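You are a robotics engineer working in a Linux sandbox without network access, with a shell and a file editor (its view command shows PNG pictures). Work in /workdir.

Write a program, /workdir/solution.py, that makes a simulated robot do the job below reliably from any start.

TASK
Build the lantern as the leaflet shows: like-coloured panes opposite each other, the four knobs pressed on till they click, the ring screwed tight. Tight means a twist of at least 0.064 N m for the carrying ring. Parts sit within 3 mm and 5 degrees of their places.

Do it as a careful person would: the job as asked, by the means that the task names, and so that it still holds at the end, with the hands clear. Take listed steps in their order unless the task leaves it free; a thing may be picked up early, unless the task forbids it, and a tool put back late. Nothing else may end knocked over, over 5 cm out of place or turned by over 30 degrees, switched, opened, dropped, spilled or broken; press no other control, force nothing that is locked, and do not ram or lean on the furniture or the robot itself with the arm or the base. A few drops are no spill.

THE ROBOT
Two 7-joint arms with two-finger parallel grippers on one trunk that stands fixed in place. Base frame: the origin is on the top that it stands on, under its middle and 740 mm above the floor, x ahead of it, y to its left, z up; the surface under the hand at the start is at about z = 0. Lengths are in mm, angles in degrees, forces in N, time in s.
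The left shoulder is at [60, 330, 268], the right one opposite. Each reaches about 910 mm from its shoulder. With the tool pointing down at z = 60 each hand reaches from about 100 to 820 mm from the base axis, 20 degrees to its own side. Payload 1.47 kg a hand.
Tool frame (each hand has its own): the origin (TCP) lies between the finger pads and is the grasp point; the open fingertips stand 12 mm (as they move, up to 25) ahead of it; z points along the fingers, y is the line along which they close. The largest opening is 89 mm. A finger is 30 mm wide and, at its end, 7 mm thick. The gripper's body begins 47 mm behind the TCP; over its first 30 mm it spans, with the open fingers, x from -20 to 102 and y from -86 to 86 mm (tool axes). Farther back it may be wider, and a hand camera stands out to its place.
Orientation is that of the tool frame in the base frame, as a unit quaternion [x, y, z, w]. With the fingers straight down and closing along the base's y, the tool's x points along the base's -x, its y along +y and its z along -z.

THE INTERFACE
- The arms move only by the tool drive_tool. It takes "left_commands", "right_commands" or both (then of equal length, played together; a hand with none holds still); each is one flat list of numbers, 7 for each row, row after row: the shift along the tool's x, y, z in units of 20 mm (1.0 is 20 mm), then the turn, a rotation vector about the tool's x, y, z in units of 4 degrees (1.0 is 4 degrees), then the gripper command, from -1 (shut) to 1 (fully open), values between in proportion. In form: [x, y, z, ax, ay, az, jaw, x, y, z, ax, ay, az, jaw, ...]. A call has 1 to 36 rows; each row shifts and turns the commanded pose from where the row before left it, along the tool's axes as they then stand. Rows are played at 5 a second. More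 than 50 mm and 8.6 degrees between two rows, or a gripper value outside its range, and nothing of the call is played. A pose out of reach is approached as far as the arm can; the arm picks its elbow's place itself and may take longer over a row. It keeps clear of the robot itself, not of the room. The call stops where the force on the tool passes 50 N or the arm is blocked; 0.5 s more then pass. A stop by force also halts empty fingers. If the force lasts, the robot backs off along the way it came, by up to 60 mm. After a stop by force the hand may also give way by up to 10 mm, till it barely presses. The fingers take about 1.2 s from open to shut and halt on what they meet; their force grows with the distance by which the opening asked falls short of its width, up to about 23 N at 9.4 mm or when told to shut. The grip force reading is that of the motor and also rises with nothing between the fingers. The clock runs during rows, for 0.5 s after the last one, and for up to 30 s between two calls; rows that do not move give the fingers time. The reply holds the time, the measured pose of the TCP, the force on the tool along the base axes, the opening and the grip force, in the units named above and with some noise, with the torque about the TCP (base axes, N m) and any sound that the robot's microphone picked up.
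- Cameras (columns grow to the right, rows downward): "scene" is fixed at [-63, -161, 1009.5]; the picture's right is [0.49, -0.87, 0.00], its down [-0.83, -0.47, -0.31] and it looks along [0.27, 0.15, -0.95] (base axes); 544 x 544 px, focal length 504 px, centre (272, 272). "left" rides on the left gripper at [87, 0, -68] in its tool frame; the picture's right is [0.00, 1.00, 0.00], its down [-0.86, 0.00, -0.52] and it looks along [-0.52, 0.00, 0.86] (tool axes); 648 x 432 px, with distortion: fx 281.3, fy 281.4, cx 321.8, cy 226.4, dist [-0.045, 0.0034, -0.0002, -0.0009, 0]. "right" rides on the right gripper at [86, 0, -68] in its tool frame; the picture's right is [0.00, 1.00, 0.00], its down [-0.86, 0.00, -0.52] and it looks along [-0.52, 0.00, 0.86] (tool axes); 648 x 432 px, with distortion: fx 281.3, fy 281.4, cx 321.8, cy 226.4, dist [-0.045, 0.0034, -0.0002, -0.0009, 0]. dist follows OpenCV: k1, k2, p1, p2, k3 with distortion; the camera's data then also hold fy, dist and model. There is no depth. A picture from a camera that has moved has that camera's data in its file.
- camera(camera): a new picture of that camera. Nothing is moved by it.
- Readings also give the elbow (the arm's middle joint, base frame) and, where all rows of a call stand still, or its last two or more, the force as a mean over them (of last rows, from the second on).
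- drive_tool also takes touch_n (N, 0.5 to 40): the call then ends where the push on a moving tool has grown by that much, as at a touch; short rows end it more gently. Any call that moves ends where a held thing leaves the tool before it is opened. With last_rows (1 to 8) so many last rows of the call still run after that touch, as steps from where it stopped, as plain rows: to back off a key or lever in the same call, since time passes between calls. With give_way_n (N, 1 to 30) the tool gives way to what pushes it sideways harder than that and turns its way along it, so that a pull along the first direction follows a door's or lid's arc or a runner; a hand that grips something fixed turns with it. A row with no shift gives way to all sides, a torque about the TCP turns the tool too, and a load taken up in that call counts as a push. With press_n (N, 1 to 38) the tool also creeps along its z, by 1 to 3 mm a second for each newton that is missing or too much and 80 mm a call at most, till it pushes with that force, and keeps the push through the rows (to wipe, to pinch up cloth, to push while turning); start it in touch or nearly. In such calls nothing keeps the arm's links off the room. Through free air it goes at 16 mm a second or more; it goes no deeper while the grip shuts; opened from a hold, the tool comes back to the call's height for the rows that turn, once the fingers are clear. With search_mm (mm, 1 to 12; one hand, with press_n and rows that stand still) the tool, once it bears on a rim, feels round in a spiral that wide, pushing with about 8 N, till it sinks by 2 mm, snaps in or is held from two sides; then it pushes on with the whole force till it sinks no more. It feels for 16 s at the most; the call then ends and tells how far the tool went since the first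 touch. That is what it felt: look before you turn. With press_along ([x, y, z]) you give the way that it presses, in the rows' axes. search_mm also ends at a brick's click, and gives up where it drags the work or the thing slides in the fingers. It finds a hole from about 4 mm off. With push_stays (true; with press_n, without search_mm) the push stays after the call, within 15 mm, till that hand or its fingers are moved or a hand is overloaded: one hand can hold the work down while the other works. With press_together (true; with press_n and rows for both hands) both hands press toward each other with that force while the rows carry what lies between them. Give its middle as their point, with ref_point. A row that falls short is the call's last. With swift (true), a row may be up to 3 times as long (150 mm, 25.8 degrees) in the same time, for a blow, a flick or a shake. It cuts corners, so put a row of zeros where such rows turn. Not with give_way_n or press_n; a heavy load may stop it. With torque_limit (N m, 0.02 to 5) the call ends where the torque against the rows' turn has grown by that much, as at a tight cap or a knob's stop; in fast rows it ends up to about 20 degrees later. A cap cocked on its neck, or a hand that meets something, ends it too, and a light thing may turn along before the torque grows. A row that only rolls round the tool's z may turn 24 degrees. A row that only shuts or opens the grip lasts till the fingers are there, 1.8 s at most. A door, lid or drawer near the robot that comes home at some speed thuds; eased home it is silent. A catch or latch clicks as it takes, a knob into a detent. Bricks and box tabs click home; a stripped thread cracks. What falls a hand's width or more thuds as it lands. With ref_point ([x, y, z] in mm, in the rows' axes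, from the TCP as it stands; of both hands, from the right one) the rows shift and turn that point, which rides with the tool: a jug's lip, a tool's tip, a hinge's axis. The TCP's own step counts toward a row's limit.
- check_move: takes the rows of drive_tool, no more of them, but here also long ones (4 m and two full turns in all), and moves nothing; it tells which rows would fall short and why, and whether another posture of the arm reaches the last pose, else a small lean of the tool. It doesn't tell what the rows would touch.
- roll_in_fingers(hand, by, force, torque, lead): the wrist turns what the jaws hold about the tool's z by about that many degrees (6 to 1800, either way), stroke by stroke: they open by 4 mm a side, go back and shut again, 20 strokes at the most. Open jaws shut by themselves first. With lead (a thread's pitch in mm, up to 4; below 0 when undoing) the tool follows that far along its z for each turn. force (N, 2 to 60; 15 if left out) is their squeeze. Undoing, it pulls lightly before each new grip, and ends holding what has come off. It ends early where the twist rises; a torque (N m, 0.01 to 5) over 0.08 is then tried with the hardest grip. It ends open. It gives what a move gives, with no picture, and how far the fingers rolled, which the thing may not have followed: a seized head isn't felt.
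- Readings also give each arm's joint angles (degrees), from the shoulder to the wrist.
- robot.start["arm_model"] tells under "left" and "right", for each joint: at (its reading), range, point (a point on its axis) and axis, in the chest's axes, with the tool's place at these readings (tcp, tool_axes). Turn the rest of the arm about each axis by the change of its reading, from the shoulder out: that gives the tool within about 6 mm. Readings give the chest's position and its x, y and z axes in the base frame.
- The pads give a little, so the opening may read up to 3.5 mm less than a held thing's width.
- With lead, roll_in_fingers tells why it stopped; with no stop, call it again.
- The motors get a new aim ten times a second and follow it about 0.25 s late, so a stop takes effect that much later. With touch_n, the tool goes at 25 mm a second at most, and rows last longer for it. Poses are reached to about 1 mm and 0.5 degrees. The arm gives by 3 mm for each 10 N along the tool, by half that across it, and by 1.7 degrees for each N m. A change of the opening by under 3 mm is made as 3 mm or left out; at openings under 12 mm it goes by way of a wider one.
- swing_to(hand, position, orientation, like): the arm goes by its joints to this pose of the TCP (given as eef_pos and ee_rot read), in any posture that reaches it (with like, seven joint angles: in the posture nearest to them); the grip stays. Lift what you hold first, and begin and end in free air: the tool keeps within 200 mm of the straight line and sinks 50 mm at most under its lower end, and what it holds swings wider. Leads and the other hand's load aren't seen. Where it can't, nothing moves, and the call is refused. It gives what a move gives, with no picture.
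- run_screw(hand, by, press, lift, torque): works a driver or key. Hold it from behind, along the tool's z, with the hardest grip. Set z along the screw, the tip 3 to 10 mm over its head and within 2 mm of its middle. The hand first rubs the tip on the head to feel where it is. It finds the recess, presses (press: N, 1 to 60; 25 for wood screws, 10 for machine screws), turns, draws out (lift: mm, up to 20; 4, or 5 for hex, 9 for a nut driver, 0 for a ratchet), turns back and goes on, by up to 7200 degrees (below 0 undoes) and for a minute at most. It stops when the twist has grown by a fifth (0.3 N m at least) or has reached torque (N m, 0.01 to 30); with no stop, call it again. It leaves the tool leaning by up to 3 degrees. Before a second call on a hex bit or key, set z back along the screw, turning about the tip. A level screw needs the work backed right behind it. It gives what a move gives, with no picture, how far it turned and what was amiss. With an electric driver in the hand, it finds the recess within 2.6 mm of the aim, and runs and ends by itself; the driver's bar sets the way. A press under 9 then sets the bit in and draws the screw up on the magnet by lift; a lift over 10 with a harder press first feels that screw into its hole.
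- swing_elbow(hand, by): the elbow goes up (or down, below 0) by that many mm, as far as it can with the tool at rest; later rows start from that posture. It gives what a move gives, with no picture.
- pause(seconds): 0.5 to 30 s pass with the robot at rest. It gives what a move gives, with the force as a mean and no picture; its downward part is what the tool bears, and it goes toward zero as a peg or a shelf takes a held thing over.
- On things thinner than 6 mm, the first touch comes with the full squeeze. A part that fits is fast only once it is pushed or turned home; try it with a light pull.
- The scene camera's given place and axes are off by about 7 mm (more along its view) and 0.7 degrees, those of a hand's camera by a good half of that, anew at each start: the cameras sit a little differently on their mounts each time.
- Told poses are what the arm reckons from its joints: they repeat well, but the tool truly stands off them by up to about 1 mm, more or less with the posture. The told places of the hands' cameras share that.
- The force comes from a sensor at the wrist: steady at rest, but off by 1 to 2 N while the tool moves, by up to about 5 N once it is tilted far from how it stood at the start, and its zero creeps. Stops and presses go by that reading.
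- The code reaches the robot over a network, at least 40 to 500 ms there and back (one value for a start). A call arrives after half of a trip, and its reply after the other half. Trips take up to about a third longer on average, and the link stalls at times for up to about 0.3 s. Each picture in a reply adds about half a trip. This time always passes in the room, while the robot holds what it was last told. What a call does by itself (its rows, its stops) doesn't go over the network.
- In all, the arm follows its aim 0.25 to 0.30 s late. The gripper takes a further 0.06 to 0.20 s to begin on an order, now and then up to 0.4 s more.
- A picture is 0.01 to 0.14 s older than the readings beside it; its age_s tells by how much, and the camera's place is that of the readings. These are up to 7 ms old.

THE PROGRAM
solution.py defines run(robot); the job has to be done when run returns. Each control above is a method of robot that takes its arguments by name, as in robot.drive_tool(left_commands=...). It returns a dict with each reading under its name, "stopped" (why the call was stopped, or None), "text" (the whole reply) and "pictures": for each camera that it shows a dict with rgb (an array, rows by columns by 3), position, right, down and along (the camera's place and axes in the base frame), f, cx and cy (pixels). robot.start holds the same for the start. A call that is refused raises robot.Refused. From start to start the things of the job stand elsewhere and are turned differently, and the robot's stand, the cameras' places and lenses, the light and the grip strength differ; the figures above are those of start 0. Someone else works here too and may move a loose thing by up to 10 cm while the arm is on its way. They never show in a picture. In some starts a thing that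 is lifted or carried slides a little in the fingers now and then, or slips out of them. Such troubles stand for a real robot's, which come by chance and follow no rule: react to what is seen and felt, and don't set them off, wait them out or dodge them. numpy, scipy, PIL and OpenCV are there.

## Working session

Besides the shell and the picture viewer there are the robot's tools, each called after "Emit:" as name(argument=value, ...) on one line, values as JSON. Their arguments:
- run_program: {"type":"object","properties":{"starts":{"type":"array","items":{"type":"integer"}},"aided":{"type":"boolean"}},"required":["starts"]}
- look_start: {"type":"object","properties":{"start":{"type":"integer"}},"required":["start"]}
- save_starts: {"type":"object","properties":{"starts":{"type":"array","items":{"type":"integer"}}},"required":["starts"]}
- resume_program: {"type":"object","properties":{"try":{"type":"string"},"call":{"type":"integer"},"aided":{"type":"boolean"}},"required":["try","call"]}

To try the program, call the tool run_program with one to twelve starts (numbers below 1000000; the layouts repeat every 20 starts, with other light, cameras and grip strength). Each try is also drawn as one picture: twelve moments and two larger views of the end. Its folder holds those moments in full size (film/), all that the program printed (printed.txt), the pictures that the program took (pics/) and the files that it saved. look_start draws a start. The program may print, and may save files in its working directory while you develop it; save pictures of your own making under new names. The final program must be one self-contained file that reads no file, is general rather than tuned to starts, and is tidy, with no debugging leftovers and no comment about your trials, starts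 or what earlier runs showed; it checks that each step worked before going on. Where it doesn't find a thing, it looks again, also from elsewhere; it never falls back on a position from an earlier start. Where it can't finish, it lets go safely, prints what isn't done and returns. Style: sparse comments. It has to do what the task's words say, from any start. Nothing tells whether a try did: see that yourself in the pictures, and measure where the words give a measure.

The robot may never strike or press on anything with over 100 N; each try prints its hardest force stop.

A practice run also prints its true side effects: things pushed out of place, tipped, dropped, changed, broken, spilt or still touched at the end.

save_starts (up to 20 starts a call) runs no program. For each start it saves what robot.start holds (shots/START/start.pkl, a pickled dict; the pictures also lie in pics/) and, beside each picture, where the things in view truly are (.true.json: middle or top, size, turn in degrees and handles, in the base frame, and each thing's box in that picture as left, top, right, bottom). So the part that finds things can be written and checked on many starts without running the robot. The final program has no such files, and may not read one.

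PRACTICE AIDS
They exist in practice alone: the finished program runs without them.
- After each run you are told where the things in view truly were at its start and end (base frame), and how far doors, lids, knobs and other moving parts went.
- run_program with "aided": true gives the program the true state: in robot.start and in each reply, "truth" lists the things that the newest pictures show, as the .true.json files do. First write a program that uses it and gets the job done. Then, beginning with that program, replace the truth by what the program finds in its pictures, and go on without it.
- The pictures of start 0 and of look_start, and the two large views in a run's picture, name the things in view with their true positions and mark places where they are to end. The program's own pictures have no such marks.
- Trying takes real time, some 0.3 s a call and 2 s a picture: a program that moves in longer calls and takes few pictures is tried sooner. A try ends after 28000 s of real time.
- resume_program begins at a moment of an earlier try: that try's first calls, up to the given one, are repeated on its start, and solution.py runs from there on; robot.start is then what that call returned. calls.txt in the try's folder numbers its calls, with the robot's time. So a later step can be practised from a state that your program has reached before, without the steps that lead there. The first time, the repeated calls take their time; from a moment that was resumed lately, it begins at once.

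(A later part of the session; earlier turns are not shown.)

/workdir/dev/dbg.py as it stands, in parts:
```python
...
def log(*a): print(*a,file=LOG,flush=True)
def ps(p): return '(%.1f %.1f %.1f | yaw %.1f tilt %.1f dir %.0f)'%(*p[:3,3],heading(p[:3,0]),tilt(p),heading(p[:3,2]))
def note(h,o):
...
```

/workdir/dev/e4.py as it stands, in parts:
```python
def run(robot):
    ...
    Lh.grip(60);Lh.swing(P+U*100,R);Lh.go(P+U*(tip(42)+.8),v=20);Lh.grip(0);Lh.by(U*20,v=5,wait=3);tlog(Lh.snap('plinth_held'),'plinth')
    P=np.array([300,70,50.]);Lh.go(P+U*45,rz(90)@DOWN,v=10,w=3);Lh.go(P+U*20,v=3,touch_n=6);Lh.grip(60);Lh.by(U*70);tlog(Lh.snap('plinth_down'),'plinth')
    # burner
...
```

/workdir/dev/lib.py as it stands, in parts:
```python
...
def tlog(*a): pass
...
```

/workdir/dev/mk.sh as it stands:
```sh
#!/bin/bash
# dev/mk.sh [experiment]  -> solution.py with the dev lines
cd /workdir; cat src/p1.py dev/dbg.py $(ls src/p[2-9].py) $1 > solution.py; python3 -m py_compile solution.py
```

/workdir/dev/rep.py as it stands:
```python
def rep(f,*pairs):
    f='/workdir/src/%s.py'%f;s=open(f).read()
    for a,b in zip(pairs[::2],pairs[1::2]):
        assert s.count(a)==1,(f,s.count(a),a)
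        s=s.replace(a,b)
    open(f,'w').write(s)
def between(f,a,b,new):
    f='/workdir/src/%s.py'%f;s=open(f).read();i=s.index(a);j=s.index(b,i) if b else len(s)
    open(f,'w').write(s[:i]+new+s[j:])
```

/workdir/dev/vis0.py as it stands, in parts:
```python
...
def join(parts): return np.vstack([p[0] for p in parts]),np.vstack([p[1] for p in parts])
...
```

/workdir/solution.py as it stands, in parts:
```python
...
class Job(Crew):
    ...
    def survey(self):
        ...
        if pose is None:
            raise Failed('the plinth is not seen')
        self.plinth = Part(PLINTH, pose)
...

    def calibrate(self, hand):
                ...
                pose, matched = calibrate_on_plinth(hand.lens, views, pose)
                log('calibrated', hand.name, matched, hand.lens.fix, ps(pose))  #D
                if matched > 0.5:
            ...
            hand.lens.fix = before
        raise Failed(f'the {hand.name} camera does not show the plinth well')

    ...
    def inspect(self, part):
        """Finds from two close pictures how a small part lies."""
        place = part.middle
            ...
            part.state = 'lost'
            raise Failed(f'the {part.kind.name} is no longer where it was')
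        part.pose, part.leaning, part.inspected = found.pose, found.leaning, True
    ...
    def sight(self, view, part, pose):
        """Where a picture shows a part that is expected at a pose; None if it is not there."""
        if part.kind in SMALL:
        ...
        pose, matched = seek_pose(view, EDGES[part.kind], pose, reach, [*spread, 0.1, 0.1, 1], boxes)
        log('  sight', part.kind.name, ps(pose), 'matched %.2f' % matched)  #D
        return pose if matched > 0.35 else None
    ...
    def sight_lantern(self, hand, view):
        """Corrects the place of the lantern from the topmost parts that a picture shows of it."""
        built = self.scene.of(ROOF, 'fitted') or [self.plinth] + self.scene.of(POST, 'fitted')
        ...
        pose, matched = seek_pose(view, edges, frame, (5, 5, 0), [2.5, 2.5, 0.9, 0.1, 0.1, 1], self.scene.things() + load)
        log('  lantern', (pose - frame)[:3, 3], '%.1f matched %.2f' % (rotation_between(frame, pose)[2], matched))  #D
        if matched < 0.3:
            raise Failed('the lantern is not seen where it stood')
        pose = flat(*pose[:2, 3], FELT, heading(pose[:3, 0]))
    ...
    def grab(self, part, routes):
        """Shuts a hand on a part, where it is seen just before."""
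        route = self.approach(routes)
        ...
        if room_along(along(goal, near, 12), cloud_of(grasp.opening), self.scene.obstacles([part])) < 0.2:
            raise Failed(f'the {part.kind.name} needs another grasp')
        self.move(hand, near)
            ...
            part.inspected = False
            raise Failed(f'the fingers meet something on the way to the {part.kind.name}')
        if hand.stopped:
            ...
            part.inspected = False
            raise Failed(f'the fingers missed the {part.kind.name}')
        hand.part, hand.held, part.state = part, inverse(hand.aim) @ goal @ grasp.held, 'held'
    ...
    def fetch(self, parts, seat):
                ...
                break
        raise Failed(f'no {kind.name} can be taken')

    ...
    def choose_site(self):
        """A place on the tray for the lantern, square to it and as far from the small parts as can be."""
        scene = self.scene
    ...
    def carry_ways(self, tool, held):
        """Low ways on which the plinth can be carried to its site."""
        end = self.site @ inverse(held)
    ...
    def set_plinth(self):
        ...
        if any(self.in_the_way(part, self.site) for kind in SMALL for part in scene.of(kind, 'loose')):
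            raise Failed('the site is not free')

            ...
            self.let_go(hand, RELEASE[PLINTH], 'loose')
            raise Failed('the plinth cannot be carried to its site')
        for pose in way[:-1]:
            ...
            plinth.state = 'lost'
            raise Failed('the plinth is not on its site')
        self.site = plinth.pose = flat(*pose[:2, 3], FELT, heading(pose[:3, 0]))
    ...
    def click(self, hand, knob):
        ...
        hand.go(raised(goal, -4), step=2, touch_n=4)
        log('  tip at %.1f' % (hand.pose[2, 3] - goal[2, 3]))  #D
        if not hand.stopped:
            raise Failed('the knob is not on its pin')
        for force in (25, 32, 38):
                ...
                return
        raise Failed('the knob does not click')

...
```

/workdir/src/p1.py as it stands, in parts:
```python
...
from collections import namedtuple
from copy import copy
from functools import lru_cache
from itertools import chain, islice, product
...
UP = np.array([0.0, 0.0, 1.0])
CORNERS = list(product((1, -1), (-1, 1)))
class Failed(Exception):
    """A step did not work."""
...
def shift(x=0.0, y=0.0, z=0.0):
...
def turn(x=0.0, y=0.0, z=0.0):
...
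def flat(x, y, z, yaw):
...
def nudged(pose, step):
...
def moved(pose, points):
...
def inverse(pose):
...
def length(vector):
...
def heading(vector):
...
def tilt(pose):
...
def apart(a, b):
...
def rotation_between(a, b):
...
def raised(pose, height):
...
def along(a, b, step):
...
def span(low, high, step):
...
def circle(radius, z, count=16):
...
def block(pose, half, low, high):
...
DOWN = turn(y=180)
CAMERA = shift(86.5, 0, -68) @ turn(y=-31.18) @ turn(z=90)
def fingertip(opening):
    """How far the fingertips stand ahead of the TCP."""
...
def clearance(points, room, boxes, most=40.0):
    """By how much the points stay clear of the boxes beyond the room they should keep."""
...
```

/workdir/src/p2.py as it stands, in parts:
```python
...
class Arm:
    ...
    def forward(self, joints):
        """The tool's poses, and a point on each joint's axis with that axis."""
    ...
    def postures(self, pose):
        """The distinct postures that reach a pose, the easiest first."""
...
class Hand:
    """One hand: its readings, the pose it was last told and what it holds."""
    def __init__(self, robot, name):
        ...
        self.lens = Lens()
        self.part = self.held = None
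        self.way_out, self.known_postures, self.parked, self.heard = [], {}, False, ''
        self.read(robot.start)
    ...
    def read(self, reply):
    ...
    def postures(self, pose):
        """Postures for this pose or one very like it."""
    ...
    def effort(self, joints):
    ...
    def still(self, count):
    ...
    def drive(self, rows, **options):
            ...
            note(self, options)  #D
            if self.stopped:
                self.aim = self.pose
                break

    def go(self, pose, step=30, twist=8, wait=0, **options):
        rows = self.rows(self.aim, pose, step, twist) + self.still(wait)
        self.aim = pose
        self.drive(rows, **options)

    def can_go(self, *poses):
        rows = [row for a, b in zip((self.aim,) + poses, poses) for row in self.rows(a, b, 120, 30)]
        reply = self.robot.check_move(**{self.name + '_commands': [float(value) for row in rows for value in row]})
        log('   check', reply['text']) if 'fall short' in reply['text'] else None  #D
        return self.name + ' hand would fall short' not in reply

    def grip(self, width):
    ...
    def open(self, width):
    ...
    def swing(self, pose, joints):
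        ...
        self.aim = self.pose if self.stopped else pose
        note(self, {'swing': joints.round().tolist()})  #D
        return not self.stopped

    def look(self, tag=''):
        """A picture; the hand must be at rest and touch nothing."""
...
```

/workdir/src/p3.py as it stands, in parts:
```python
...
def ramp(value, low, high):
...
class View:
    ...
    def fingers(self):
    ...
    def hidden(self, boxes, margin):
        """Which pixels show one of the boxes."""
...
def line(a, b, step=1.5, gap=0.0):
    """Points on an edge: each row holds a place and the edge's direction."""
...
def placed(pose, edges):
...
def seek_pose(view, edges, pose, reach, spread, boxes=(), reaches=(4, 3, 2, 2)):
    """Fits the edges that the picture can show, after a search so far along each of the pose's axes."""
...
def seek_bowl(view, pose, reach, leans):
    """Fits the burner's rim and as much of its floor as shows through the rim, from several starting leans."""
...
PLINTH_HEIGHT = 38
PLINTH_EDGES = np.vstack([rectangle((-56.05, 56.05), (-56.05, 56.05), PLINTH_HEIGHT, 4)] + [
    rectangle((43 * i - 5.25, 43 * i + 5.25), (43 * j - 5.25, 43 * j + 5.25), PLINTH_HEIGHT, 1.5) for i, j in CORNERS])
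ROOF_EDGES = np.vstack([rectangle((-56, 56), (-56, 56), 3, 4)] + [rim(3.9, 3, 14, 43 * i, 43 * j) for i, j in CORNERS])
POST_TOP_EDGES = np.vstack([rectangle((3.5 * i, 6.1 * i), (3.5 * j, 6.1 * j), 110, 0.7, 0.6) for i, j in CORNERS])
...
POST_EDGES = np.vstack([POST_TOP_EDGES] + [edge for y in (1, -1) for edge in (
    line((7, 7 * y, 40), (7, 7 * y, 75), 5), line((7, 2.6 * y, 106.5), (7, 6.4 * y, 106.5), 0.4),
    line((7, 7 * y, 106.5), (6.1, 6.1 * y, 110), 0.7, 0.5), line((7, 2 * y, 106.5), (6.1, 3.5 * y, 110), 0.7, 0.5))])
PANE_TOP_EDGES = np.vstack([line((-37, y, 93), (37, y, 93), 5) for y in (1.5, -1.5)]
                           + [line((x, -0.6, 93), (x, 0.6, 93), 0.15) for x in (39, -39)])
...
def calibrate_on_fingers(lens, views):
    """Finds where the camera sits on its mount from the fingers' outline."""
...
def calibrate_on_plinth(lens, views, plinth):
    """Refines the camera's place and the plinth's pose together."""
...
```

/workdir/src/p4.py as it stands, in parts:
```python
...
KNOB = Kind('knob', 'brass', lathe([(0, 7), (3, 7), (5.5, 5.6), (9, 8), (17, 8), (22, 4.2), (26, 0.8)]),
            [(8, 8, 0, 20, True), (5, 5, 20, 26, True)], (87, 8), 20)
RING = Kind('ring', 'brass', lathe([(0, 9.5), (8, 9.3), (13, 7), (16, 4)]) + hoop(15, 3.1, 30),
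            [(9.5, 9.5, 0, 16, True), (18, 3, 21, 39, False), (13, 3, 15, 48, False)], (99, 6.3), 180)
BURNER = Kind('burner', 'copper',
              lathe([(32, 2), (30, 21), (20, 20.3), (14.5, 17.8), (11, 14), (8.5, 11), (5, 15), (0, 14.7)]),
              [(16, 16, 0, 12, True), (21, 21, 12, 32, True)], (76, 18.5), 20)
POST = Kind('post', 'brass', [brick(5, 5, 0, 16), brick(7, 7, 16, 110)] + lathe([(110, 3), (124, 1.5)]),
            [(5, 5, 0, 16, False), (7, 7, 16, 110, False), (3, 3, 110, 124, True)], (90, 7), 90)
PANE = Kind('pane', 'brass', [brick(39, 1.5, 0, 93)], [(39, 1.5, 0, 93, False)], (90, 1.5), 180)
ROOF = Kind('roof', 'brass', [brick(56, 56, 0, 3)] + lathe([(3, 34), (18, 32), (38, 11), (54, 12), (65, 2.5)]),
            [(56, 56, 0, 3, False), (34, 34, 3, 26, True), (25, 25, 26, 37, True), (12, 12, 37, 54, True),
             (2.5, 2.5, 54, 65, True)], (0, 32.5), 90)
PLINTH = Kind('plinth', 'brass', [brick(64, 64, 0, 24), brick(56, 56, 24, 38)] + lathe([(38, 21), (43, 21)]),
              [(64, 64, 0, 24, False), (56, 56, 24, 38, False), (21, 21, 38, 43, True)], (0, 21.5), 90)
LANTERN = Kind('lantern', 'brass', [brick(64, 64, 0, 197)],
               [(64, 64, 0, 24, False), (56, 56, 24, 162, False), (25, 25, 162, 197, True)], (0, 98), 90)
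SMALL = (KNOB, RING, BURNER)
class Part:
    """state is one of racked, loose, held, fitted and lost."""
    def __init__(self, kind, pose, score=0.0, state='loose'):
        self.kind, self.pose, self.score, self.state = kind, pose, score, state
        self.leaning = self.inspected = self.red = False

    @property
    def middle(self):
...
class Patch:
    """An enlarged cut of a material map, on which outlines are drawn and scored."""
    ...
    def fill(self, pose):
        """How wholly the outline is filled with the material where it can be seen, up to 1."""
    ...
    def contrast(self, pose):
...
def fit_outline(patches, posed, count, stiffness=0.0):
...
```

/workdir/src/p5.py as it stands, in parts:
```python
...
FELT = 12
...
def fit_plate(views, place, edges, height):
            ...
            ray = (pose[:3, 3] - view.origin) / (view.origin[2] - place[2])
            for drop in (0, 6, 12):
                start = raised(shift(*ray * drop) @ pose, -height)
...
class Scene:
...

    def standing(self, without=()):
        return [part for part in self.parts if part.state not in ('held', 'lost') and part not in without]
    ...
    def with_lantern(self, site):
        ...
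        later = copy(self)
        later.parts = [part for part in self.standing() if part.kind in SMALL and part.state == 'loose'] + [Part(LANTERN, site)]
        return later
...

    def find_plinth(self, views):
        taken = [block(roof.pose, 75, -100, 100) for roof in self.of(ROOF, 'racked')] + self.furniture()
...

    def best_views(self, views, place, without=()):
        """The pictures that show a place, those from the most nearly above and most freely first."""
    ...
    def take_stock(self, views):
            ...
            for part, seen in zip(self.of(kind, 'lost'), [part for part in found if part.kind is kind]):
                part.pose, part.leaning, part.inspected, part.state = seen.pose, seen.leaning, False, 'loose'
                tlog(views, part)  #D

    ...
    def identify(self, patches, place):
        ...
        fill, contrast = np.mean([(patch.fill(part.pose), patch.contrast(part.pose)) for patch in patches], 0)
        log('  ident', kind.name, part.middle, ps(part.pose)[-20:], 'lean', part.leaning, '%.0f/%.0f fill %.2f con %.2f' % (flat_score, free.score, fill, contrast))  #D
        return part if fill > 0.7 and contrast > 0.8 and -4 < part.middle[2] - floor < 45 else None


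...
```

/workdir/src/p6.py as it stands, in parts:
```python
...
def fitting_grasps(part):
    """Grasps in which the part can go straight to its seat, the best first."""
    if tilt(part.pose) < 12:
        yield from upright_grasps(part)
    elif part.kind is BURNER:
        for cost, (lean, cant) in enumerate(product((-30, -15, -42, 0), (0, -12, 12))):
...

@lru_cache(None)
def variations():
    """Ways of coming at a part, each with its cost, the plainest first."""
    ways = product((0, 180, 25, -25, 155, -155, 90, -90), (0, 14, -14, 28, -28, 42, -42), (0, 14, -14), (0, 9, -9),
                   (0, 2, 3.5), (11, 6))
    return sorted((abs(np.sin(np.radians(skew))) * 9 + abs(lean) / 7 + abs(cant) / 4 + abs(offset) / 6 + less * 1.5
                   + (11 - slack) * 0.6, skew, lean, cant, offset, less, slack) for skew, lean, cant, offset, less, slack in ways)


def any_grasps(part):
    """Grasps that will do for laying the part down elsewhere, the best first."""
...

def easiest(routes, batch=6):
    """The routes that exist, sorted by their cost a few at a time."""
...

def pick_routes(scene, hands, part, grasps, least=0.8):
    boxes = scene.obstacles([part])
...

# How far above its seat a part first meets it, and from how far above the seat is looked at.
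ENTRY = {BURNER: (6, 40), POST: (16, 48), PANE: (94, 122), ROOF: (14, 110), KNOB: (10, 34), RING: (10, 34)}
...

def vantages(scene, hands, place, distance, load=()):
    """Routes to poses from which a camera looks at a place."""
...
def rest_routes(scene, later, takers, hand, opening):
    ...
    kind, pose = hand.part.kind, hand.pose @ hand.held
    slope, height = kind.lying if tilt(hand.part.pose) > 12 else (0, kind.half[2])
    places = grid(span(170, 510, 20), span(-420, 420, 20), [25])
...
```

```bash
cd /workdir && cp -r src src_ctx5 && cat > /tmp/ed1.py <<'E'
exec(open('/workdir/dev/rep.py').read())
rep('p2',
"""        self.part = self.held = None
""","""        self.part = self.held = self.bound_for = None
""",
"""            if self.stopped:
                self.aim = self.pose
                break
""","""            if self.stopped:
                self.aim = self.pose
                break
        self.check_load()

    def check_load(self):
        part = self.part
        if part and (self.opening < 1.2 or 'held thing left' in (self.stopped or '')):
            self.read(self.robot.pause(seconds=2))
            if self.opening < 1.2:
                part.lose(self.pose @ self.held)
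                self.part = None
            raise Failed(f'the {part.kind.name} slipped')
""",
"""        note(self, {'swing': joints.round().tolist()})  #D
""","""        note(self, {'swing': joints.round().tolist()})  #D
        self.check_load()
""")
rep('p4',
'''        self.leaning = self.inspected = self.red = False
''','''        self.home = pose
        self.leaning = self.inspected = self.handy = self.sought = self.red = False

    def lose(self, near):
        self.pose, self.state = near, 'lost'
        self.leaning = self.inspected = self.handy = self.sought = False

    @property
    def upright(self):
        return tilt(self.pose) < (40 if self.kind is BURNER else 12)
''')
rep('p5',
"""        return part if fill > 0.7 and contrast > 0.8 and -4 < part.middle[2] - floor < 45 else None
""","""        filled = fill > (0.2 if kind is BURNER else 0.5)
        return part if filled and contrast > 0.8 and -4 < part.middle[2] - floor < 45 else None
""",
"""                part.pose, part.leaning, part.inspected, part.state = seen.pose, seen.leaning, False, 'loose'
""","""                part.pose, part.leaning, part.state = seen.pose, seen.leaning, 'loose'
""")
between('p5','    def find_plinth(','    def best_views(','''    def find_plate(self, views, kind):
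        """The pose of the plinth or the roof, or None."""
        edges, height = (PLINTH_EDGES, PLINTH_HEIGHT) if kind is PLINTH else (ROOF_EDGES, 3)
        others = [block(part.pose, 75, -100, 100) for part in self.standing(self.of(kind)) if part.kind in (PLINTH, ROOF)]
        values, points = from_above(views, 'brass', FELT + height, 2, others + self.furniture() * (kind is PLINTH))
        pose, match = best_match(values, points, framed(57, 57, 24), 116, range(0, 90, 6))
        place = pose[:3, 3] + UP * (FELT + height + 8 * (kind is ROOF))
        pose, matched = fit_plate(self.best_views(views, place, self.of(kind))[:3], place, edges, height)
        log(kind.name, match, matched, pose is not None and ps(pose))  #D
        return pose if match > 0.3 and matched > 0.3 else None

''')
rep('p5',"            for drop in (0, 6, 12):","            for drop in (0, 6, 12, 18):")
rep('p6',
"""    if tilt(part.pose) < 12:
        yield from upright_grasps(part)
    elif part.kind is BURNER:""","""    if part.upright:
        yield from upright_grasps(part)
    elif part.kind is BURNER:""",
"""    if tilt(part.pose) < 12:
        yield from upright_grasps(part)
    for cost,""","""    if part.upright:
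        yield from upright_grasps(part)
    for cost,""",
"kind.lying if tilt(hand.part.pose) > 12 else (0, kind.half[2])","(0, kind.half[2]) if hand.part.upright else kind.lying")
between('p6','@lru_cache(None)\ndef variations','def any_grasps','''@lru_cache(None)
def variations():
    """Ways of coming at a part, each with its cost, the plainest first."""
    skews = {0: 0, 22: 3.5, 45: 10, 68: 12, 90: 9, 112: 12, 135: 10, 158: 3.5}
    ways = product(skews, (0, 180), (0, 14, -14, 28, -28, 42, -42), (0, 14, -14), (0, 7, -7, 11, -11), (0, 2, 3.5), (11, 6))
    return sorted((skews[skew] + abs(lean) / 7 + abs(cant) / 4 + offset ** 2 / 40 + less * 1.5 + (11 - slack) * 0.6,
                   skew - half_turn, lean, cant, offset, less, slack) for skew, half_turn, lean, cant, offset, less, slack in ways)


''')
between('p6','def easiest(','def pick_routes','''def easiest(routes, batch=6, shunned=()):
    """The routes that exist, sorted by their cost a few at a time; those like a shunned one come last."""
    def fresh(route):
        alike = sum(apart(route.goal, other.goal) < 12 and length(rotation_between(route.goal, other.goal)) < 18
                    for other in shunned)
        if alike:
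            stale.append(route._replace(cost=route.cost + 10 * alike))
        return not alike

    stale, routes = [], filter(fresh, filter(None, routes))
    while some := list(islice(routes, batch)):
        yield from sorted(some, key=lambda route: route.cost)
    yield from sorted(stale, key=lambda route: route.cost)


''')
between('p6',"# How far above its seat a part first meets it","def vantages",'''# How a part goes into its seat: how far above it the two first meet, from how far above the seat is looked at,
# how far short the part may stop, the push that tells a touch and the opening that lets go.
Fit = namedtuple('Fit', 'entry hover slack touch release')
FITS = {BURNER: Fit(6, 40, 3.5, 5, 58), POST: Fit(16, 48, 7, 7, 32), PANE: Fit(94, 128, 30, 6, 22),
        ROOF: Fit(14, 110, 6, 7, 44), KNOB: Fit(10, 34, 3.5, 5, 28), RING: Fit(10, 34, 3.5, 5, 48)}


def seat_routes(scene, hand, kind, held, seat):
    for yaw in range(0, 360, kind.period if kind in (POST, PANE, ROOF) else 15):
        yield plan_route(scene, hand, seat @ turn(z=yaw) @ inverse(held), FITS[kind].release, FITS[kind].hover, (kind, held))


def press_routes(scene, hands, knob):
    """Routes that bring shut fingers onto a knob's tip: their side if the tool is level already, else their end."""
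    tip = moved(knob.pose, UP * 26)
    ways = [(hand, hand.aim, (-15, 0, fingertip(0) - 12)) for hand in hands if hand.aim[2, 0] > 0.98]
    ways += [(hand, turn(z=yaw) @ DOWN, (0, 3.5, fingertip(0))) for yaw in range(0, 360, 45) for hand in hands]
    for hand, tool, contact in ways:
        goal = shift(*(tip - moved(tool, contact))) @ tool
        route = plan_route(scene, hand, goal, 0, 16, without=[knob])
        yield route and route._replace(grasp=Grasp(goal, inverse(goal) @ knob.pose, 0, 0, 0))


''')
E
python3 /tmp/ed1.py && cat > src/p7.py <<'E'
# ---------------------------------------------------------------- moving the hands

# Where to feel for a seat: across the fingers and along their closing line.
PROBES = [(0, 0)] + [point[:2] for radius, count in ((2.3, 6), (4.4, 10))
                     for point in sorted(circle(radius, 0, count), key=lambda point: abs(point[1]))]


class Crew:
    """Moves the two hands about the scene, one at a time."""

    def __init__(self, robot):
        self.hands = [Hand(robot, 'left'), Hand(robot, 'right')]
        self.scene = Scene([hand.base for hand in self.hands])
        self.route, self.sweeps = None, 0
        SCENE[0] = self.scene  #D

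    def loaded(self):
        return next((hand for hand in self.hands if hand.part), None)

    def cloud(self, hand):
        return cloud_of(max(0, hand.opening), *((hand.part.kind, hand.held) if hand.part else ()))

    def move(self, hand, pose, **options):
        hand.go(pose, **options)
        if hand.stopped:
            raise Failed(f'the {hand.name} hand was stopped ({hand.stopped})')

    def leave(self, hand):
        """Goes back up the way that the hand came."""
        while hand.way_out:
            self.move(hand, hand.way_out[0], step=40)
            hand.way_out.pop(0)

    def swing(self, hand, joints, pose=None, halvings=2):
        pose = hand.arm.forward(joints)[0][0] if pose is None else pose
        if hand.swing(pose, joints):
            return True
        return (halvings > 0 and not hand.stopped and self.swing(hand, (hand.joints + joints) / 2, None, halvings - 1)
                and self.swing(hand, joints, pose, halvings - 1))

    def fly(self, hand, pose, joints):
        """Swings to a pose at flying height, by way of higher postures if need be."""
        self.leave(hand)
        boxes, cloud = self.scene.obstacles(hand=hand), self.cloud(hand)
        high = hand.postures(flat(340, 230 * hand.side, 440, 135 * hand.side) @ DOWN)[0]
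        lifted = [np.r_[high[:4], wrist[4:]] for wrist in (hand.joints, (hand.joints + joints) / 2, joints)]
        least = min(10, room_along(hand.arm.forward([hand.joints, joints])[0], cloud, boxes) - 1)
        for stops in ([], lifted[1:2], [high], lifted[::2], [lifted[0], high, lifted[2]]):
            legs = zip([hand.joints, *stops], [*stops, joints])
            path = np.vstack([np.linspace(a, b, int(np.abs(a - b).max() / 4) + 2) for a, b in legs])
            if room_along(hand.arm.forward(path)[0], cloud, boxes, least) >= least:
                return all(self.swing(hand, stop) for stop in stops) and self.swing(hand, joints, pose)
        log('   no flight', hand.joints, joints)  #D
        return False

    def park(self, hand):
        if not hand.parked:
            pose = flat(250, 540 * hand.side, 400, 60 * hand.side) @ DOWN
            hand.parked = any(self.fly(hand, pose, joints) for joints in hand.postures(pose)[:3])
            if not hand.parked:
                raise Failed(f'the {hand.name} hand cannot get out of the way')

    def cuts_across(self, route):
        """Whether the hand can go straight on to the route's near pose."""
        hand = route.hand
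        return (hand.way_out and length(rotation_between(hand.aim, route.near)) < 100 and apart(hand.aim, route.near) < 330
                and room_along(along(hand.aim, route.near, 15), self.cloud(hand), self.scene.obstacles(hand=hand), 6) >= 6
                and follow(hand, hand.joints, along(hand.aim, route.near, 60) + [route.goal],
                           self.scene.in_arms_way(hand)) is not None
                and hand.can_go(route.near, route.goal, route.near, route.top))

    def approach(self, routes):
        """Takes a hand to the near pose of the first of the routes that works."""
        for route in islice(routes, 12):
            hand, self.route = route.hand, route
            log(' route', hand.name, 'cost %.1f' % route.cost, ps(route.goal), route.joints.round())  #D
            self.park(next(other for other in self.hands if other is not hand))
            hand.parked = False
            direct = self.cuts_across(route)
            if direct:
                self.move(hand, route.near, step=40, wait=1)
            elif not (self.fly(hand, route.top, route.joints) and hand.can_go(route.near, route.goal)):
                continue
            hand.way_out = [route.top]
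            if hand.part is None:
                hand.open(route.grasp.opening if route.grasp else 89)
            if not direct:
                self.move(hand, route.near, wait=1)
            if apart(hand.pose, route.near) < 4:
                return route
        raise Failed('no hand can get there')

    def views_of(self, place, count, distance=175, hands=None):
        """Pictures of a place from different sides."""
        def sight(eye):
            return (eye - place) / length(eye - place)

        routes = list(islice(filter(None, vantages(self.scene, hands or self.hands, place, distance)), 14))
        views = []
        while len(views) < count and (routes or not views):
            routes.sort(key=lambda route: route.cost + route.hand.effort(route.joints))
            views.append(self.approach(routes).hand.look('view'))
            routes = [route for route in routes if sight(moved(route.goal, CAMERA[:3, 3])) @ sight(views[-1].origin) < 0.9]
        return views

    def sweep(self):
        """Pictures of the whole table from straight above, from other places than the last times."""
        dx, dy = ((0, 0), (-60, -70), (70, 60), (-60, 60), (70, -70))[self.sweeps % 5]
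        self.sweeps += 1
        views = []
        for hand in sorted(self.hands, key=lambda hand: hand.parked):
            for x, y in ((250, 80), (250, 250), (250, 420), (410, 420), (410, 250), (410, 80)):
                tool = flat(x + dx, (y + dy) * hand.side, self.scene.height() + 180, 90 * hand.side) @ turn(y=31) @ DOWN
                route = plan_route(self.scene, hand, tool @ shift(*-CAMERA[:3, 3]), 89, 0, least=5)
                if route:
                    with suppress(Failed):
                        views.append(self.approach([route]).hand.look('sweep'))
        if not views:
            raise Failed('no hand can look over the table')
        return views

    def ease(self, hand, rest):
        """Backs off until the force on the tool is as it was at rest."""
        hand.aim = hand.pose
        for _ in range(4):
            if length(hand.force - rest) > 2:
                hand.go(shift(*(hand.force - rest) * (0.2, 0.2, 0.42)) @ hand.aim, step=3, wait=1)
                hand.aim = hand.pose

    def press(self, hand, force, rest):
        """Presses straight down for a moment."""
        hand.drive(hand.still(8), press_n=force, press_along=(-UP @ hand.pose[:3, :3]).tolist())
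        self.ease(hand, rest)

    def lower(self, hand, goal, fit):
        """Lowers the load into its seat; where it meets a rim, it lifts the load and tries beside it."""
        rest, edge = hand.force, np.inf
        for across, aside in PROBES:
            seat = shift(*(np.cross(UP, goal[:3, 1]) * across + goal[:3, 1] * aside)) @ goal
            hand.go(raised(seat, fit.entry + 4 if edge == np.inf else edge + 4), step=5, touch_n=fit.touch)
            if not hand.stopped:
                hand.go(raised(seat, fit.entry - 6), step=2, touch_n=fit.touch)
            if not hand.stopped:
                hand.go(raised(seat, -8), step=3.5, touch_n=fit.touch)
            short = hand.pose[2, 3] - goal[2, 3]
            log('  probe %.1f %.1f short by %.1f' % (across, aside, short), hand.force - rest)  #D
            if 2 < short < fit.entry - 2.5:
                self.press(hand, 11, rest)
                short = hand.pose[2, 3] - goal[2, 3]
                log('  pressed, short by %.1f' % short)  #D
            if -fit.slack - 2 < short < min(fit.slack, edge - fit.entry / 3):
                return
            edge = max(short, min(edge - 1, fit.entry))
            self.move(hand, raised(hand.aim, edge + 4 - short), step=4)
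            if not -fit.slack < short < fit.entry + max(fit.slack, 8):
                break
        raise Failed(f'the {hand.part.kind.name} does not go into its seat')

    def let_go(self, hand, opening, state):
        hand.part.pose, hand.part.state = hand.pose @ hand.held, state
        hand.part = None
        hand.grip(opening)
        self.move(hand, between(hand.aim, hand.way_out[0], min(1, 25 / max(1, apart(hand.aim, hand.way_out[0])))), step=8)
        self.move(hand, hand.way_out[0], wait=1)
        hand.way_out.pop(0)


E
cat > src/p8.py <<'E'
# ---------------------------------------------------------------- finding things

EDGES = {PLINTH: PLINTH_EDGES, POST: POST_EDGES, ROOF: ROOF_EDGES}
TOP_EDGES = {PLINTH: PLINTH_EDGES, POST: POST_TOP_EDGES, PANE: PANE_TOP_EDGES, ROOF: ROOF_EDGES}
# How far a part may be off in the fingers: the reach of the search and the spread of the fit.
PLAY = {POST: ((0, 0, 18), (0.1, 0.1, 5, 0.02, 0.02, 0.1)), ROOF: ((3, 0, 8), (1.5, 0.5, 3, 1, 2, 3))}
LEANS = [(0, 0), (9, 0), (-9, 0), (0, 9), (0, -9)]


class Scout(Crew):
    """Finds the parts with the hands' cameras and keeps track of them."""

    def __init__(self, robot):
        super().__init__(robot)
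        self.plinth, self.surveyed = None, False

    def survey(self):
        scene = self.scene
        for hand in self.hands:
            self.leave(hand)
            hand.open(89)
            views = [hand.look('fingers')]
            hand.grip(35)
            matched = calibrate_on_fingers(hand.lens, views + [hand.look('fingers')])
            log('fingers', matched, hand.lens.fix)  #D
        views = self.sweep()
        scene.parts = []
        scene.tray, scene.leaflet = find_tray(views), find_leaflet(views)
        scene.stock_racks()
        pose = scene.find_plate(views, PLINTH)
        if pose is None:
            raise Failed('the plinth is not seen')
        self.plinth = Part(PLINTH, pose)
        scene.parts.append(self.plinth)
        for hand in sorted(self.hands, key=lambda hand: hand.parked):
            views += self.calibrate(hand)
        scene.parts = [self.plinth]
        scene.tray = find_tray([view.place() for view in views])
        scene.stock_racks()
        scene.tell_colours(views)
        scene.take_stock(views)
        self.surveyed = True
        log('tray', ps(scene.tray), 'leaflet', scene.leaflet is not None and ps(scene.leaflet))  #D

    def calibrate(self, hand):
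        before = hand.lens.fix
        for distance in (190, 215, 240):
            views = self.views_of(moved(self.plinth.pose, UP * PLINTH_HEIGHT), 3, distance, [hand])
            pose = self.scene.find_plate(views, PLINTH)
            if pose is not None:
                self.plinth.pose = pose
                pose, matched = calibrate_on_plinth(hand.lens, views, pose)
                log('calibrated', hand.name, matched, hand.lens.fix, ps(pose))  #D
                if matched > 0.5:
                    self.plinth.pose = pose
                    return views
            hand.lens.fix = before
        raise Failed(f'the {hand.name} camera does not show the plinth well')

    def search(self, part):
        """Looks for a lost part: around where it was, then everywhere."""
        for place in [None] if part.sought or part.pose is None else [np.r_[part.middle[:2], 20], None]:
            part.sought = True
            views = self.sweep() if place is None else self.views_of(place, 3, 290)
            if part.kind in (PLINTH, ROOF):
                pose = self.scene.find_plate(views, part.kind)
                if pose is not None:
                    part.pose, part.state = pose, 'loose'
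            else:
                self.scene.take_stock(views)
            if part.state != 'lost':
                return

    def inspect(self, part):
        """Finds from two close pictures how a small part lies."""
        place = part.middle
        views = self.views_of(place, 2)
        patches = [Patch(view, part.kind, place, self.scene.evidence(view, [part])[part.kind.material]) for view in views]
        found = self.scene.identify(patches, place)
        if found is None:
            part.lose(part.pose)
            raise Failed(f'the {part.kind.name} is no longer where it was')
        part.pose, part.leaning, part.inspected = found.pose, found.leaning, True
        tlog(views[-1], part)  #D

    def sight(self, view, part, pose):
        """Where a picture shows a part that is expected at a pose; None if it is not there."""
        if part.kind is BURNER and part.upright:
            pose, matched = seek_bowl(view, pose, (5, 5, 0), [(0, 0)])
        elif part.kind in SMALL:
            patch = Patch(view, part.kind, moved(pose, part.kind.middle), self.scene.evidence(view, [part])[part.kind.material], 8)
            pose = refine([patch], pose, False).pose
            log('  sight', part.kind.name, ps(pose), 'fill %.2f con %.2f' % (patch.fill(pose), patch.contrast(pose)))  #D
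            return pose if patch.fill(pose) > (0.2 if part.kind is BURNER else 0.45) and patch.contrast(pose) > 0.8 else None
        else:
            boxes = self.scene.things([part] * (part.kind is POST))
            pose, matched = seek_pose(view, EDGES[part.kind], pose, (5, 5, 0), [2.5, 2.5, 0.9, 0.1, 0.1, 1], boxes)
        log('  sight', part.kind.name, ps(pose), 'matched %.2f' % matched)  #D
        return pose if matched > 0.35 else None

    def sight_load(self, hand, view):
        """Corrects how the load sits in the fingers, where the picture shows it clearly."""
        kind, pose = hand.part.kind, view.tool @ hand.held
        if kind is BURNER:
            pose, quality = seek_bowl(view, pose, (3, 3, 4), LEANS)
        elif kind in SMALL:
            mirrored = view.maps['dark'].clip(0) * (view.maps['felt'] < 0) * 1.3 - 1
            values = np.maximum(view.maps[kind.material], mirrored) * ~view.hidden(view.fingers(), 0)
            patch, pivot = Patch(view, kind, moved(pose, kind.middle), values), shift(z=20)

            def posed(step):
                return view.tool @ pivot @ nudged(np.eye(4), [step[0], step[3], step[1], 0, 3 * step[2], 0]) @ inverse(pivot) @ hand.held

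            pose = fit_outline([patch], posed, 4, np.array([0.15, 1.5, 0.8, 6])).pose
            quality = patch.fill(pose)
        else:
            pose, quality = seek_pose(view, EDGES[kind], pose, *PLAY[kind], Part(kind, pose).boxes() if kind is ROOF else ())
        log('  load', kind.name, (inverse(view.tool) @ pose - hand.held)[:3, 3], rotation_between(hand.held, inverse(view.tool) @ pose), 'q %.2f' % quality)  #D
        if quality > 0.38:
            hand.held = inverse(view.tool) @ pose
        tlog(view, Part(kind, view.tool @ hand.held, state='held'))  #D

    def sight_lantern(self, hand, view):
        """Corrects the place of the lantern from the topmost parts that a picture shows of it."""
        built = self.scene.of(ROOF, 'fitted') or [self.plinth] + self.scene.of(POST, 'fitted')
        frame = self.plinth.pose
        edges = np.vstack([placed(inverse(frame) @ part.pose, TOP_EDGES[part.kind]) for part in built])
        boxes = self.scene.things() + (Part(hand.part.kind, view.tool @ hand.held).boxes() if hand.part else [])
        fits = []
        for reach, yaw in ((5, 0), (25, 0), (25, 4), (25, -4), (25, 8), (25, -8)):
            if not any(matched > 0.4 for _, matched in fits):
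                fits.append(seek_pose(view, edges, frame @ turn(z=yaw), (reach, reach, 0), [2.5, 2.5, 0.9, 0.1, 0.1, 1], boxes))
        pose, matched = fits[-1] if fits[-1][1] > 0.4 else fits[0]
        log('  lantern', (pose - frame)[:3, 3], '%.1f matched %.2f' % (rotation_between(frame, pose)[2], matched), len(fits))  #D
        if matched < 0.25:
            raise Failed('the lantern is not seen where it stood')
        change = flat(*pose[:2, 3], FELT, heading(pose[:3, 0])) @ inverse(frame)
        for part in self.scene.parts:
            if part.state == 'fitted':
                part.pose = change @ part.pose

    def confirm(self, hand, part):
        """Checks that a part sits where it was put, from elsewhere too if the first picture doesn't show it."""
        for views in (lambda: [hand.look('done_' + part.kind.name)],
                      lambda: self.views_of(moved(part.pose, 2 * part.kind.middle), 2, 150, [hand])):
            for view in views():
                tlog(view, part)  #D
                if part.kind is BURNER:
                    pose, matched = seek_bowl(view, part.pose, (5, 5, 0), LEANS)
                else:
                    pose, matched = seek_pose(view, TOP_EDGES[part.kind], part.pose, (3, 3, 0), [1.5, 1.5, 0.9, 0.1, 0.1, 1],
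                                              self.scene.things())
                log('  verify', (pose - part.pose)[:3, 3], 'tilt %.1f matched %.2f' % (tilt(pose), matched))  #D
                if matched > 0.35:
                    if part.kind is BURNER and (tilt(pose) > 5 or apart(pose, part.pose) > 3.5):
                        part.pose, part.state, part.inspected = pose, 'loose', True
                        raise Failed('the burner sits askew')
                    return
        part.lose(part.pose)
        raise Failed(f'the {part.kind.name} is not in its seat')


# ---------------------------------------------------------------- picking up and laying down

class Porter(Scout):
    """Takes parts up and puts them down."""

    def __init__(self, robot):
        super().__init__(robot)
        self.site, self.shunned = None, []

    def routes_to(self, part, grasps, batch=6, keep=None):
        """Routes for picking a part up; the more attempts have failed, the tighter they may be."""
        least = max(-1.0, 0.8 - 0.4 * max(0, len(self.shunned) - 1))
        return easiest(filter(keep, pick_routes(self.scene, self.hands, part, grasps, least)), batch, self.shunned)

    def reach(self, route, part):
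        """Brings the open fingers from the route's near pose around a part."""
        hand, goal = route.hand, part.pose @ inverse(route.grasp.held)
        goal[2, 3] = route.goal[2, 3]
        near = shift(*(route.near - route.goal)[:3, 3]) @ goal
        if room_along(along(goal, near, 12), cloud_of(route.grasp.opening), self.scene.obstacles([part])) < -1.2:
            raise Failed(f'the {part.kind.name} needs another grasp')
        self.move(hand, near)
        hand.way_out.insert(0, near)
        self.move(hand, between(near, goal, 0.35), step=15)
        hand.go(goal, step=4, touch_n=5)
        if apart(hand.pose, goal) > 3:
            part.inspected = part.state == 'fitted'
            raise Failed(f'the fingers meet something on the way to the {part.kind.name}')
        if hand.stopped:
            hand.go(between(hand.aim, near, 0.02))
        return goal

    def grab(self, part, routes, bound_for):
        """Shuts a hand on a part, where it is seen just before."""
        route = self.approach(routes)
        hand, grasp = route.hand, route.grasp
        part.pose = grasp.tool @ grasp.held
        if part.kind is not PANE:
            view = hand.look('grab_' + part.kind.name)
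            pose = self.sight(view, part, part.pose)
            if pose is None and not (part.kind is POST and part.state == 'racked'):
                part.lose(part.pose)
                raise Failed(f'the {part.kind.name} is no longer where it was')
            part.pose = part.pose if pose is None else pose
            tlog(view, part)  #D
        goal = self.reach(route, part)
        hand.grip(0)
        hand.drive(hand.still(1))
        if not max(1.5, grasp.width - 5 if bound_for else 4) < hand.opening < grasp.width + 4:
            part.inspected = False
            if hand.opening < 1.5 and part.kind not in SMALL:
                part.lose(part.pose)
            hand.grip(grasp.opening)
            raise Failed(f'the fingers missed the {part.kind.name}')
        hand.part, hand.bound_for, part.state = part, bound_for, 'held'
        hand.held = inverse(hand.aim) @ goal @ grasp.held
        hand.held[1, 3] = grasp.held[1, 3]
        return hand

    def pick(self, part, routes, bound_for=None):
        hand = self.grab(part, routes, bound_for)
        self.move(hand, between(hand.aim, hand.way_out[0], 0.4), step=5)
        self.move(hand, hand.way_out[0], step=15, wait=1)
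        hand.way_out.pop(0)
        if bound_for and part.kind in (KNOB, RING):
            self.sight_load(hand, hand.look('held_' + part.kind.name))

    def pick_anyhow(self, part):
        """Picks a small part up so that it can be laid down elsewhere; False if no hand can take it."""
        if not any(self.routes_to(part, any_grasps(part), 1)):
            return False
        if not part.inspected:
            self.inspect(part)
        self.pick(part, self.routes_to(part, any_grasps(part), 4))
        return True

    def lay_down(self, hand, takers):
        """Lays a small part on a free place where the takers, or else any hand, can pick it up for fitting."""
        part, opening = hand.part, hand.opening + 14
        later = self.scene.with_lantern(self.site)
        routes = (easiest(rest_routes(self.scene, later, hands, hand, opening), 3, self.shunned) for hands in (takers, [hand], []))
        route = self.approach(chain.from_iterable(routes))
        hand.way_out.insert(0, route.near)
        self.move(hand, raised(route.goal, 22), step=15)
        hand.go(raised(route.goal, -2), step=2.5, touch_n=3)
        part.inspected, part.leaning, part.handy = False, False, True
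        self.let_go(hand, opening, 'loose')

    def put_back(self, hand):
        """Returns a post, a pane or the roof to its rack."""
        part = hand.part
        route = self.approach(easiest(seat_routes(self.scene, hand, part.kind, hand.held, part.home), 4, self.shunned))
        hand.way_out.insert(0, route.near)
        self.lower(hand, route.goal, FITS[POST])
        self.let_go(hand, FITS[part.kind].release, 'racked')


E
cat > src/p9.py <<'E'
# ---------------------------------------------------------------- the job

TIGHT = 0.095


class Seat:
    """A place in the plinth's frame, and the part that has been put there."""

    def __init__(self, kind, pose, red=False):
        self.kind, self.pose, self.red = kind, pose, red
        self.part, self.fast, self.misses, self.turned = None, False, 0, 0

    @property
    def filled(self):
        return self.part is not None and self.part.state == 'fitted'

    @property
    def done(self):
        return self.filled and (self.fast or self.kind not in (KNOB, RING))


def lantern_seats():
    return ([Seat(BURNER, shift(z=PLINTH_HEIGHT))]
            + [Seat(POST, shift(43 * i, 43 * j, 22)) for i, j in CORNERS]
            + [Seat(PANE, turn(z=yaw) @ shift(0, 43, PLINTH_HEIGHT), yaw % 180 > 0) for yaw in (90, 270, 0, 180)]
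            + [Seat(ROOF, shift(z=132.5))]
            + [Seat(KNOB, shift(43 * i, 43 * j, 138)) for i, j in CORNERS]
            + [Seat(RING, shift(z=193))])


class Job(Porter):
    """Builds the lantern, one step after the other."""

    def __init__(self, robot):
        super().__init__(robot)
        self.refused = robot.Refused
        self.seats, self.tidied = lantern_seats(), []

    # ---- the plinth and the room around it

    def choose_site(self):
        """A place on the tray for the lantern, square to it and as far from the small parts as can be."""
        scene = self.scene
        small = scene.small_parts()
        stuck = [part for part in small if not any(self.routes_to(part, any_grasps(part), 1))]
        yaw = 90 * round(heading((inverse(scene.tray) @ self.plinth.pose)[:3, 0]) / 90)

        def cost(site):
            gaps = [(block(site, 64, 0, 99).distance(part.middle) - part.kind.half.max(), part in stuck) for part in small]
            return (((site[0, 3] - 300) / 25) ** 2 + abs(site[1, 3]) / 120 + apart(site, self.plinth.pose) / 150
                    + sum((1 + 9 * hard) * (3 * (gap < 10) + 2 * ramp(gap, 70, 10)) for gap, hard in gaps))

        sites = [scene.tray @ flat(x, y, FELT, yaw) for x in span(-40, 40, 10) for y in span(-60, 70, 10)]
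        return min((site for site in sites if block(site, 64, 0, 99).distance(moved(scene.tray, (*PEGS[0], 20))) > 10), key=cost)

    def on_site(self, part):
        points = moved(part.pose, part.kind.points)
        return clearance(points, np.full(len(points), 8), Part(LANTERN, self.site).boxes()) < 0

    def tidy(self, stage):
        """Takes up a small part that lies on the site, or that could not be taken once the lantern stands."""
        for part in self.scene.small_parts():
            if not part.handy:
                later, grasps = self.scene.with_lantern(self.site), chain(fitting_grasps(part), any_grasps(part))
                part.handy = not self.on_site(part) and (part.kind is BURNER or any(pick_routes(later, self.hands, part, grasps, 1.2)))
                log('TIDY', part.kind.name, part.middle) if not part.handy else None  #D
                if not part.handy and len(self.shunned) < 4 and self.pick_anyhow(part):
                    return
        self.tidied.append(stage)

    def plan(self):
        self.site = self.choose_site()
        log('SITE', ps(self.site), 'plinth', ps(self.plinth.pose))  #D

    def carry_ways(self, tool, held):
        """Low ways on which the plinth can be carried to its site."""
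        end = min((self.site @ turn(z=yaw) @ inverse(held) for yaw in range(0, 360, 90)),
                  key=lambda pose: length(rotation_between(tool, pose)))
        for height in (12, 26, 48, 80, 125):
            first = raised(tool, FELT + height - moved(tool @ held, PLINTH.points)[:, 2].min())
            last = raised(end, height)
            turned, shifted = shift(*(first - last)[:3, 3]) @ last, shift(*(last - first)[:3, 3]) @ first
            for way in ([first, last], [first, shifted, last], [first, turned, last]):
                poses = [pose for a, b in zip(way, way[1:]) for pose in along(a, b, 10)]
                if room_along(poses, cloud_of(42, PLINTH, held), self.scene.obstacles([self.plinth]), 3) >= 3:
                    yield way + [end]

    def set_plinth(self):
        scene, plinth = self.scene, self.plinth
        if plinth.state == 'lost':
            self.search(plinth)
        if plinth.state == 'lost':
            raise Failed('the plinth is not found')
        if any(map(self.on_site, scene.small_parts())):
            self.site, self.tidied = None, []
            raise Failed('the site is not free')

        def carries(route):
            way = next(self.carry_ways(route.goal, route.grasp.held), None)
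            poses = way and [pose for a, b in zip([route.top] + way, way) for pose in along(a, b, 60)]
            return way and follow(route.hand, route.joints, poses, scene.in_arms_way(route.hand)) is not None

        hand = self.loaded() or self.grab(plinth, filter(carries, self.routes_to(plinth, upright_grasps(plinth), 8)), plinth)
        way = next((way for way in self.carry_ways(hand.aim, hand.held) if hand.can_go(*way)), None)
        if way is None:
            self.set_down(hand)
            raise Failed('the plinth cannot be carried to its site')
        for pose in way[:-1]:
            hand.way_out = [raised(pose, 50), raised(pose, 150)]
            self.move(hand, pose, step=4 if pose is way[0] else 10, twist=3)
        self.set_down(hand)
        pose = self.sight(hand.look('plinth_down'), plinth, plinth.pose)
        if pose is None or apart(pose, self.site) > 10:
            plinth.lose(plinth.pose)
            raise Failed('the plinth is not on its site')
        self.site = plinth.pose = flat(*pose[:2, 3], FELT, heading(pose[:3, 0]))
        plinth.state = 'fitted'

    def set_down(self, hand):
        """Lowers the plinth until what is under it bears it, and lets go."""
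        hand.go(raised(hand.aim, -4 - (hand.aim @ hand.held)[2, 3]), step=3, touch_n=9)
        hand.way_out = [raised(hand.aim, 55), raised(hand.aim, 170)]
        self.let_go(hand, 58, 'loose')

    # ---- fitting parts

    def can_fit(self, hand, held, seat):
        return any(seat_routes(self.scene, hand, seat.kind, held, self.plinth.pose @ seat.pose))

    def fetch(self, seat):
        """Picks up a part for a seat, or one that has to be laid down handier first."""
        kind, known = seat.kind, {}

        def suitable(*states):
            return [part for part in self.scene.of(kind, *states) if part.red == seat.red]

        def fits(route):
            key = route.hand, tuple(np.round(route.grasp.held[:3].ravel() * 3))
            if key not in known:
                known[key] = self.can_fit(route.hand, route.grasp.held, seat)
            return known[key]

        def routes(part):
            return self.routes_to(part, fitting_grasps(part), 6, fits)

        parts = suitable('loose', 'racked')
        options = [(route.cost - 3 * part.inspected, index) for index, part in enumerate(parts) for route in islice(routes(part), 1)]
        if options:
            part = parts[min(options)[1]]
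            return self.pick(part, routes(part), seat) if part.inspected or kind not in SMALL else self.inspect(part)
        if kind in SMALL and any(self.pick_anyhow(part) for part in sorted(parts, key=lambda part: not part.inspected)):
            return
        for part in parts:
            if kind in SMALL and not part.inspected:
                return self.inspect(part)
        for part in suitable('lost')[:1]:
            self.search(part)
        raise Failed(f'no {kind.name} can be taken')

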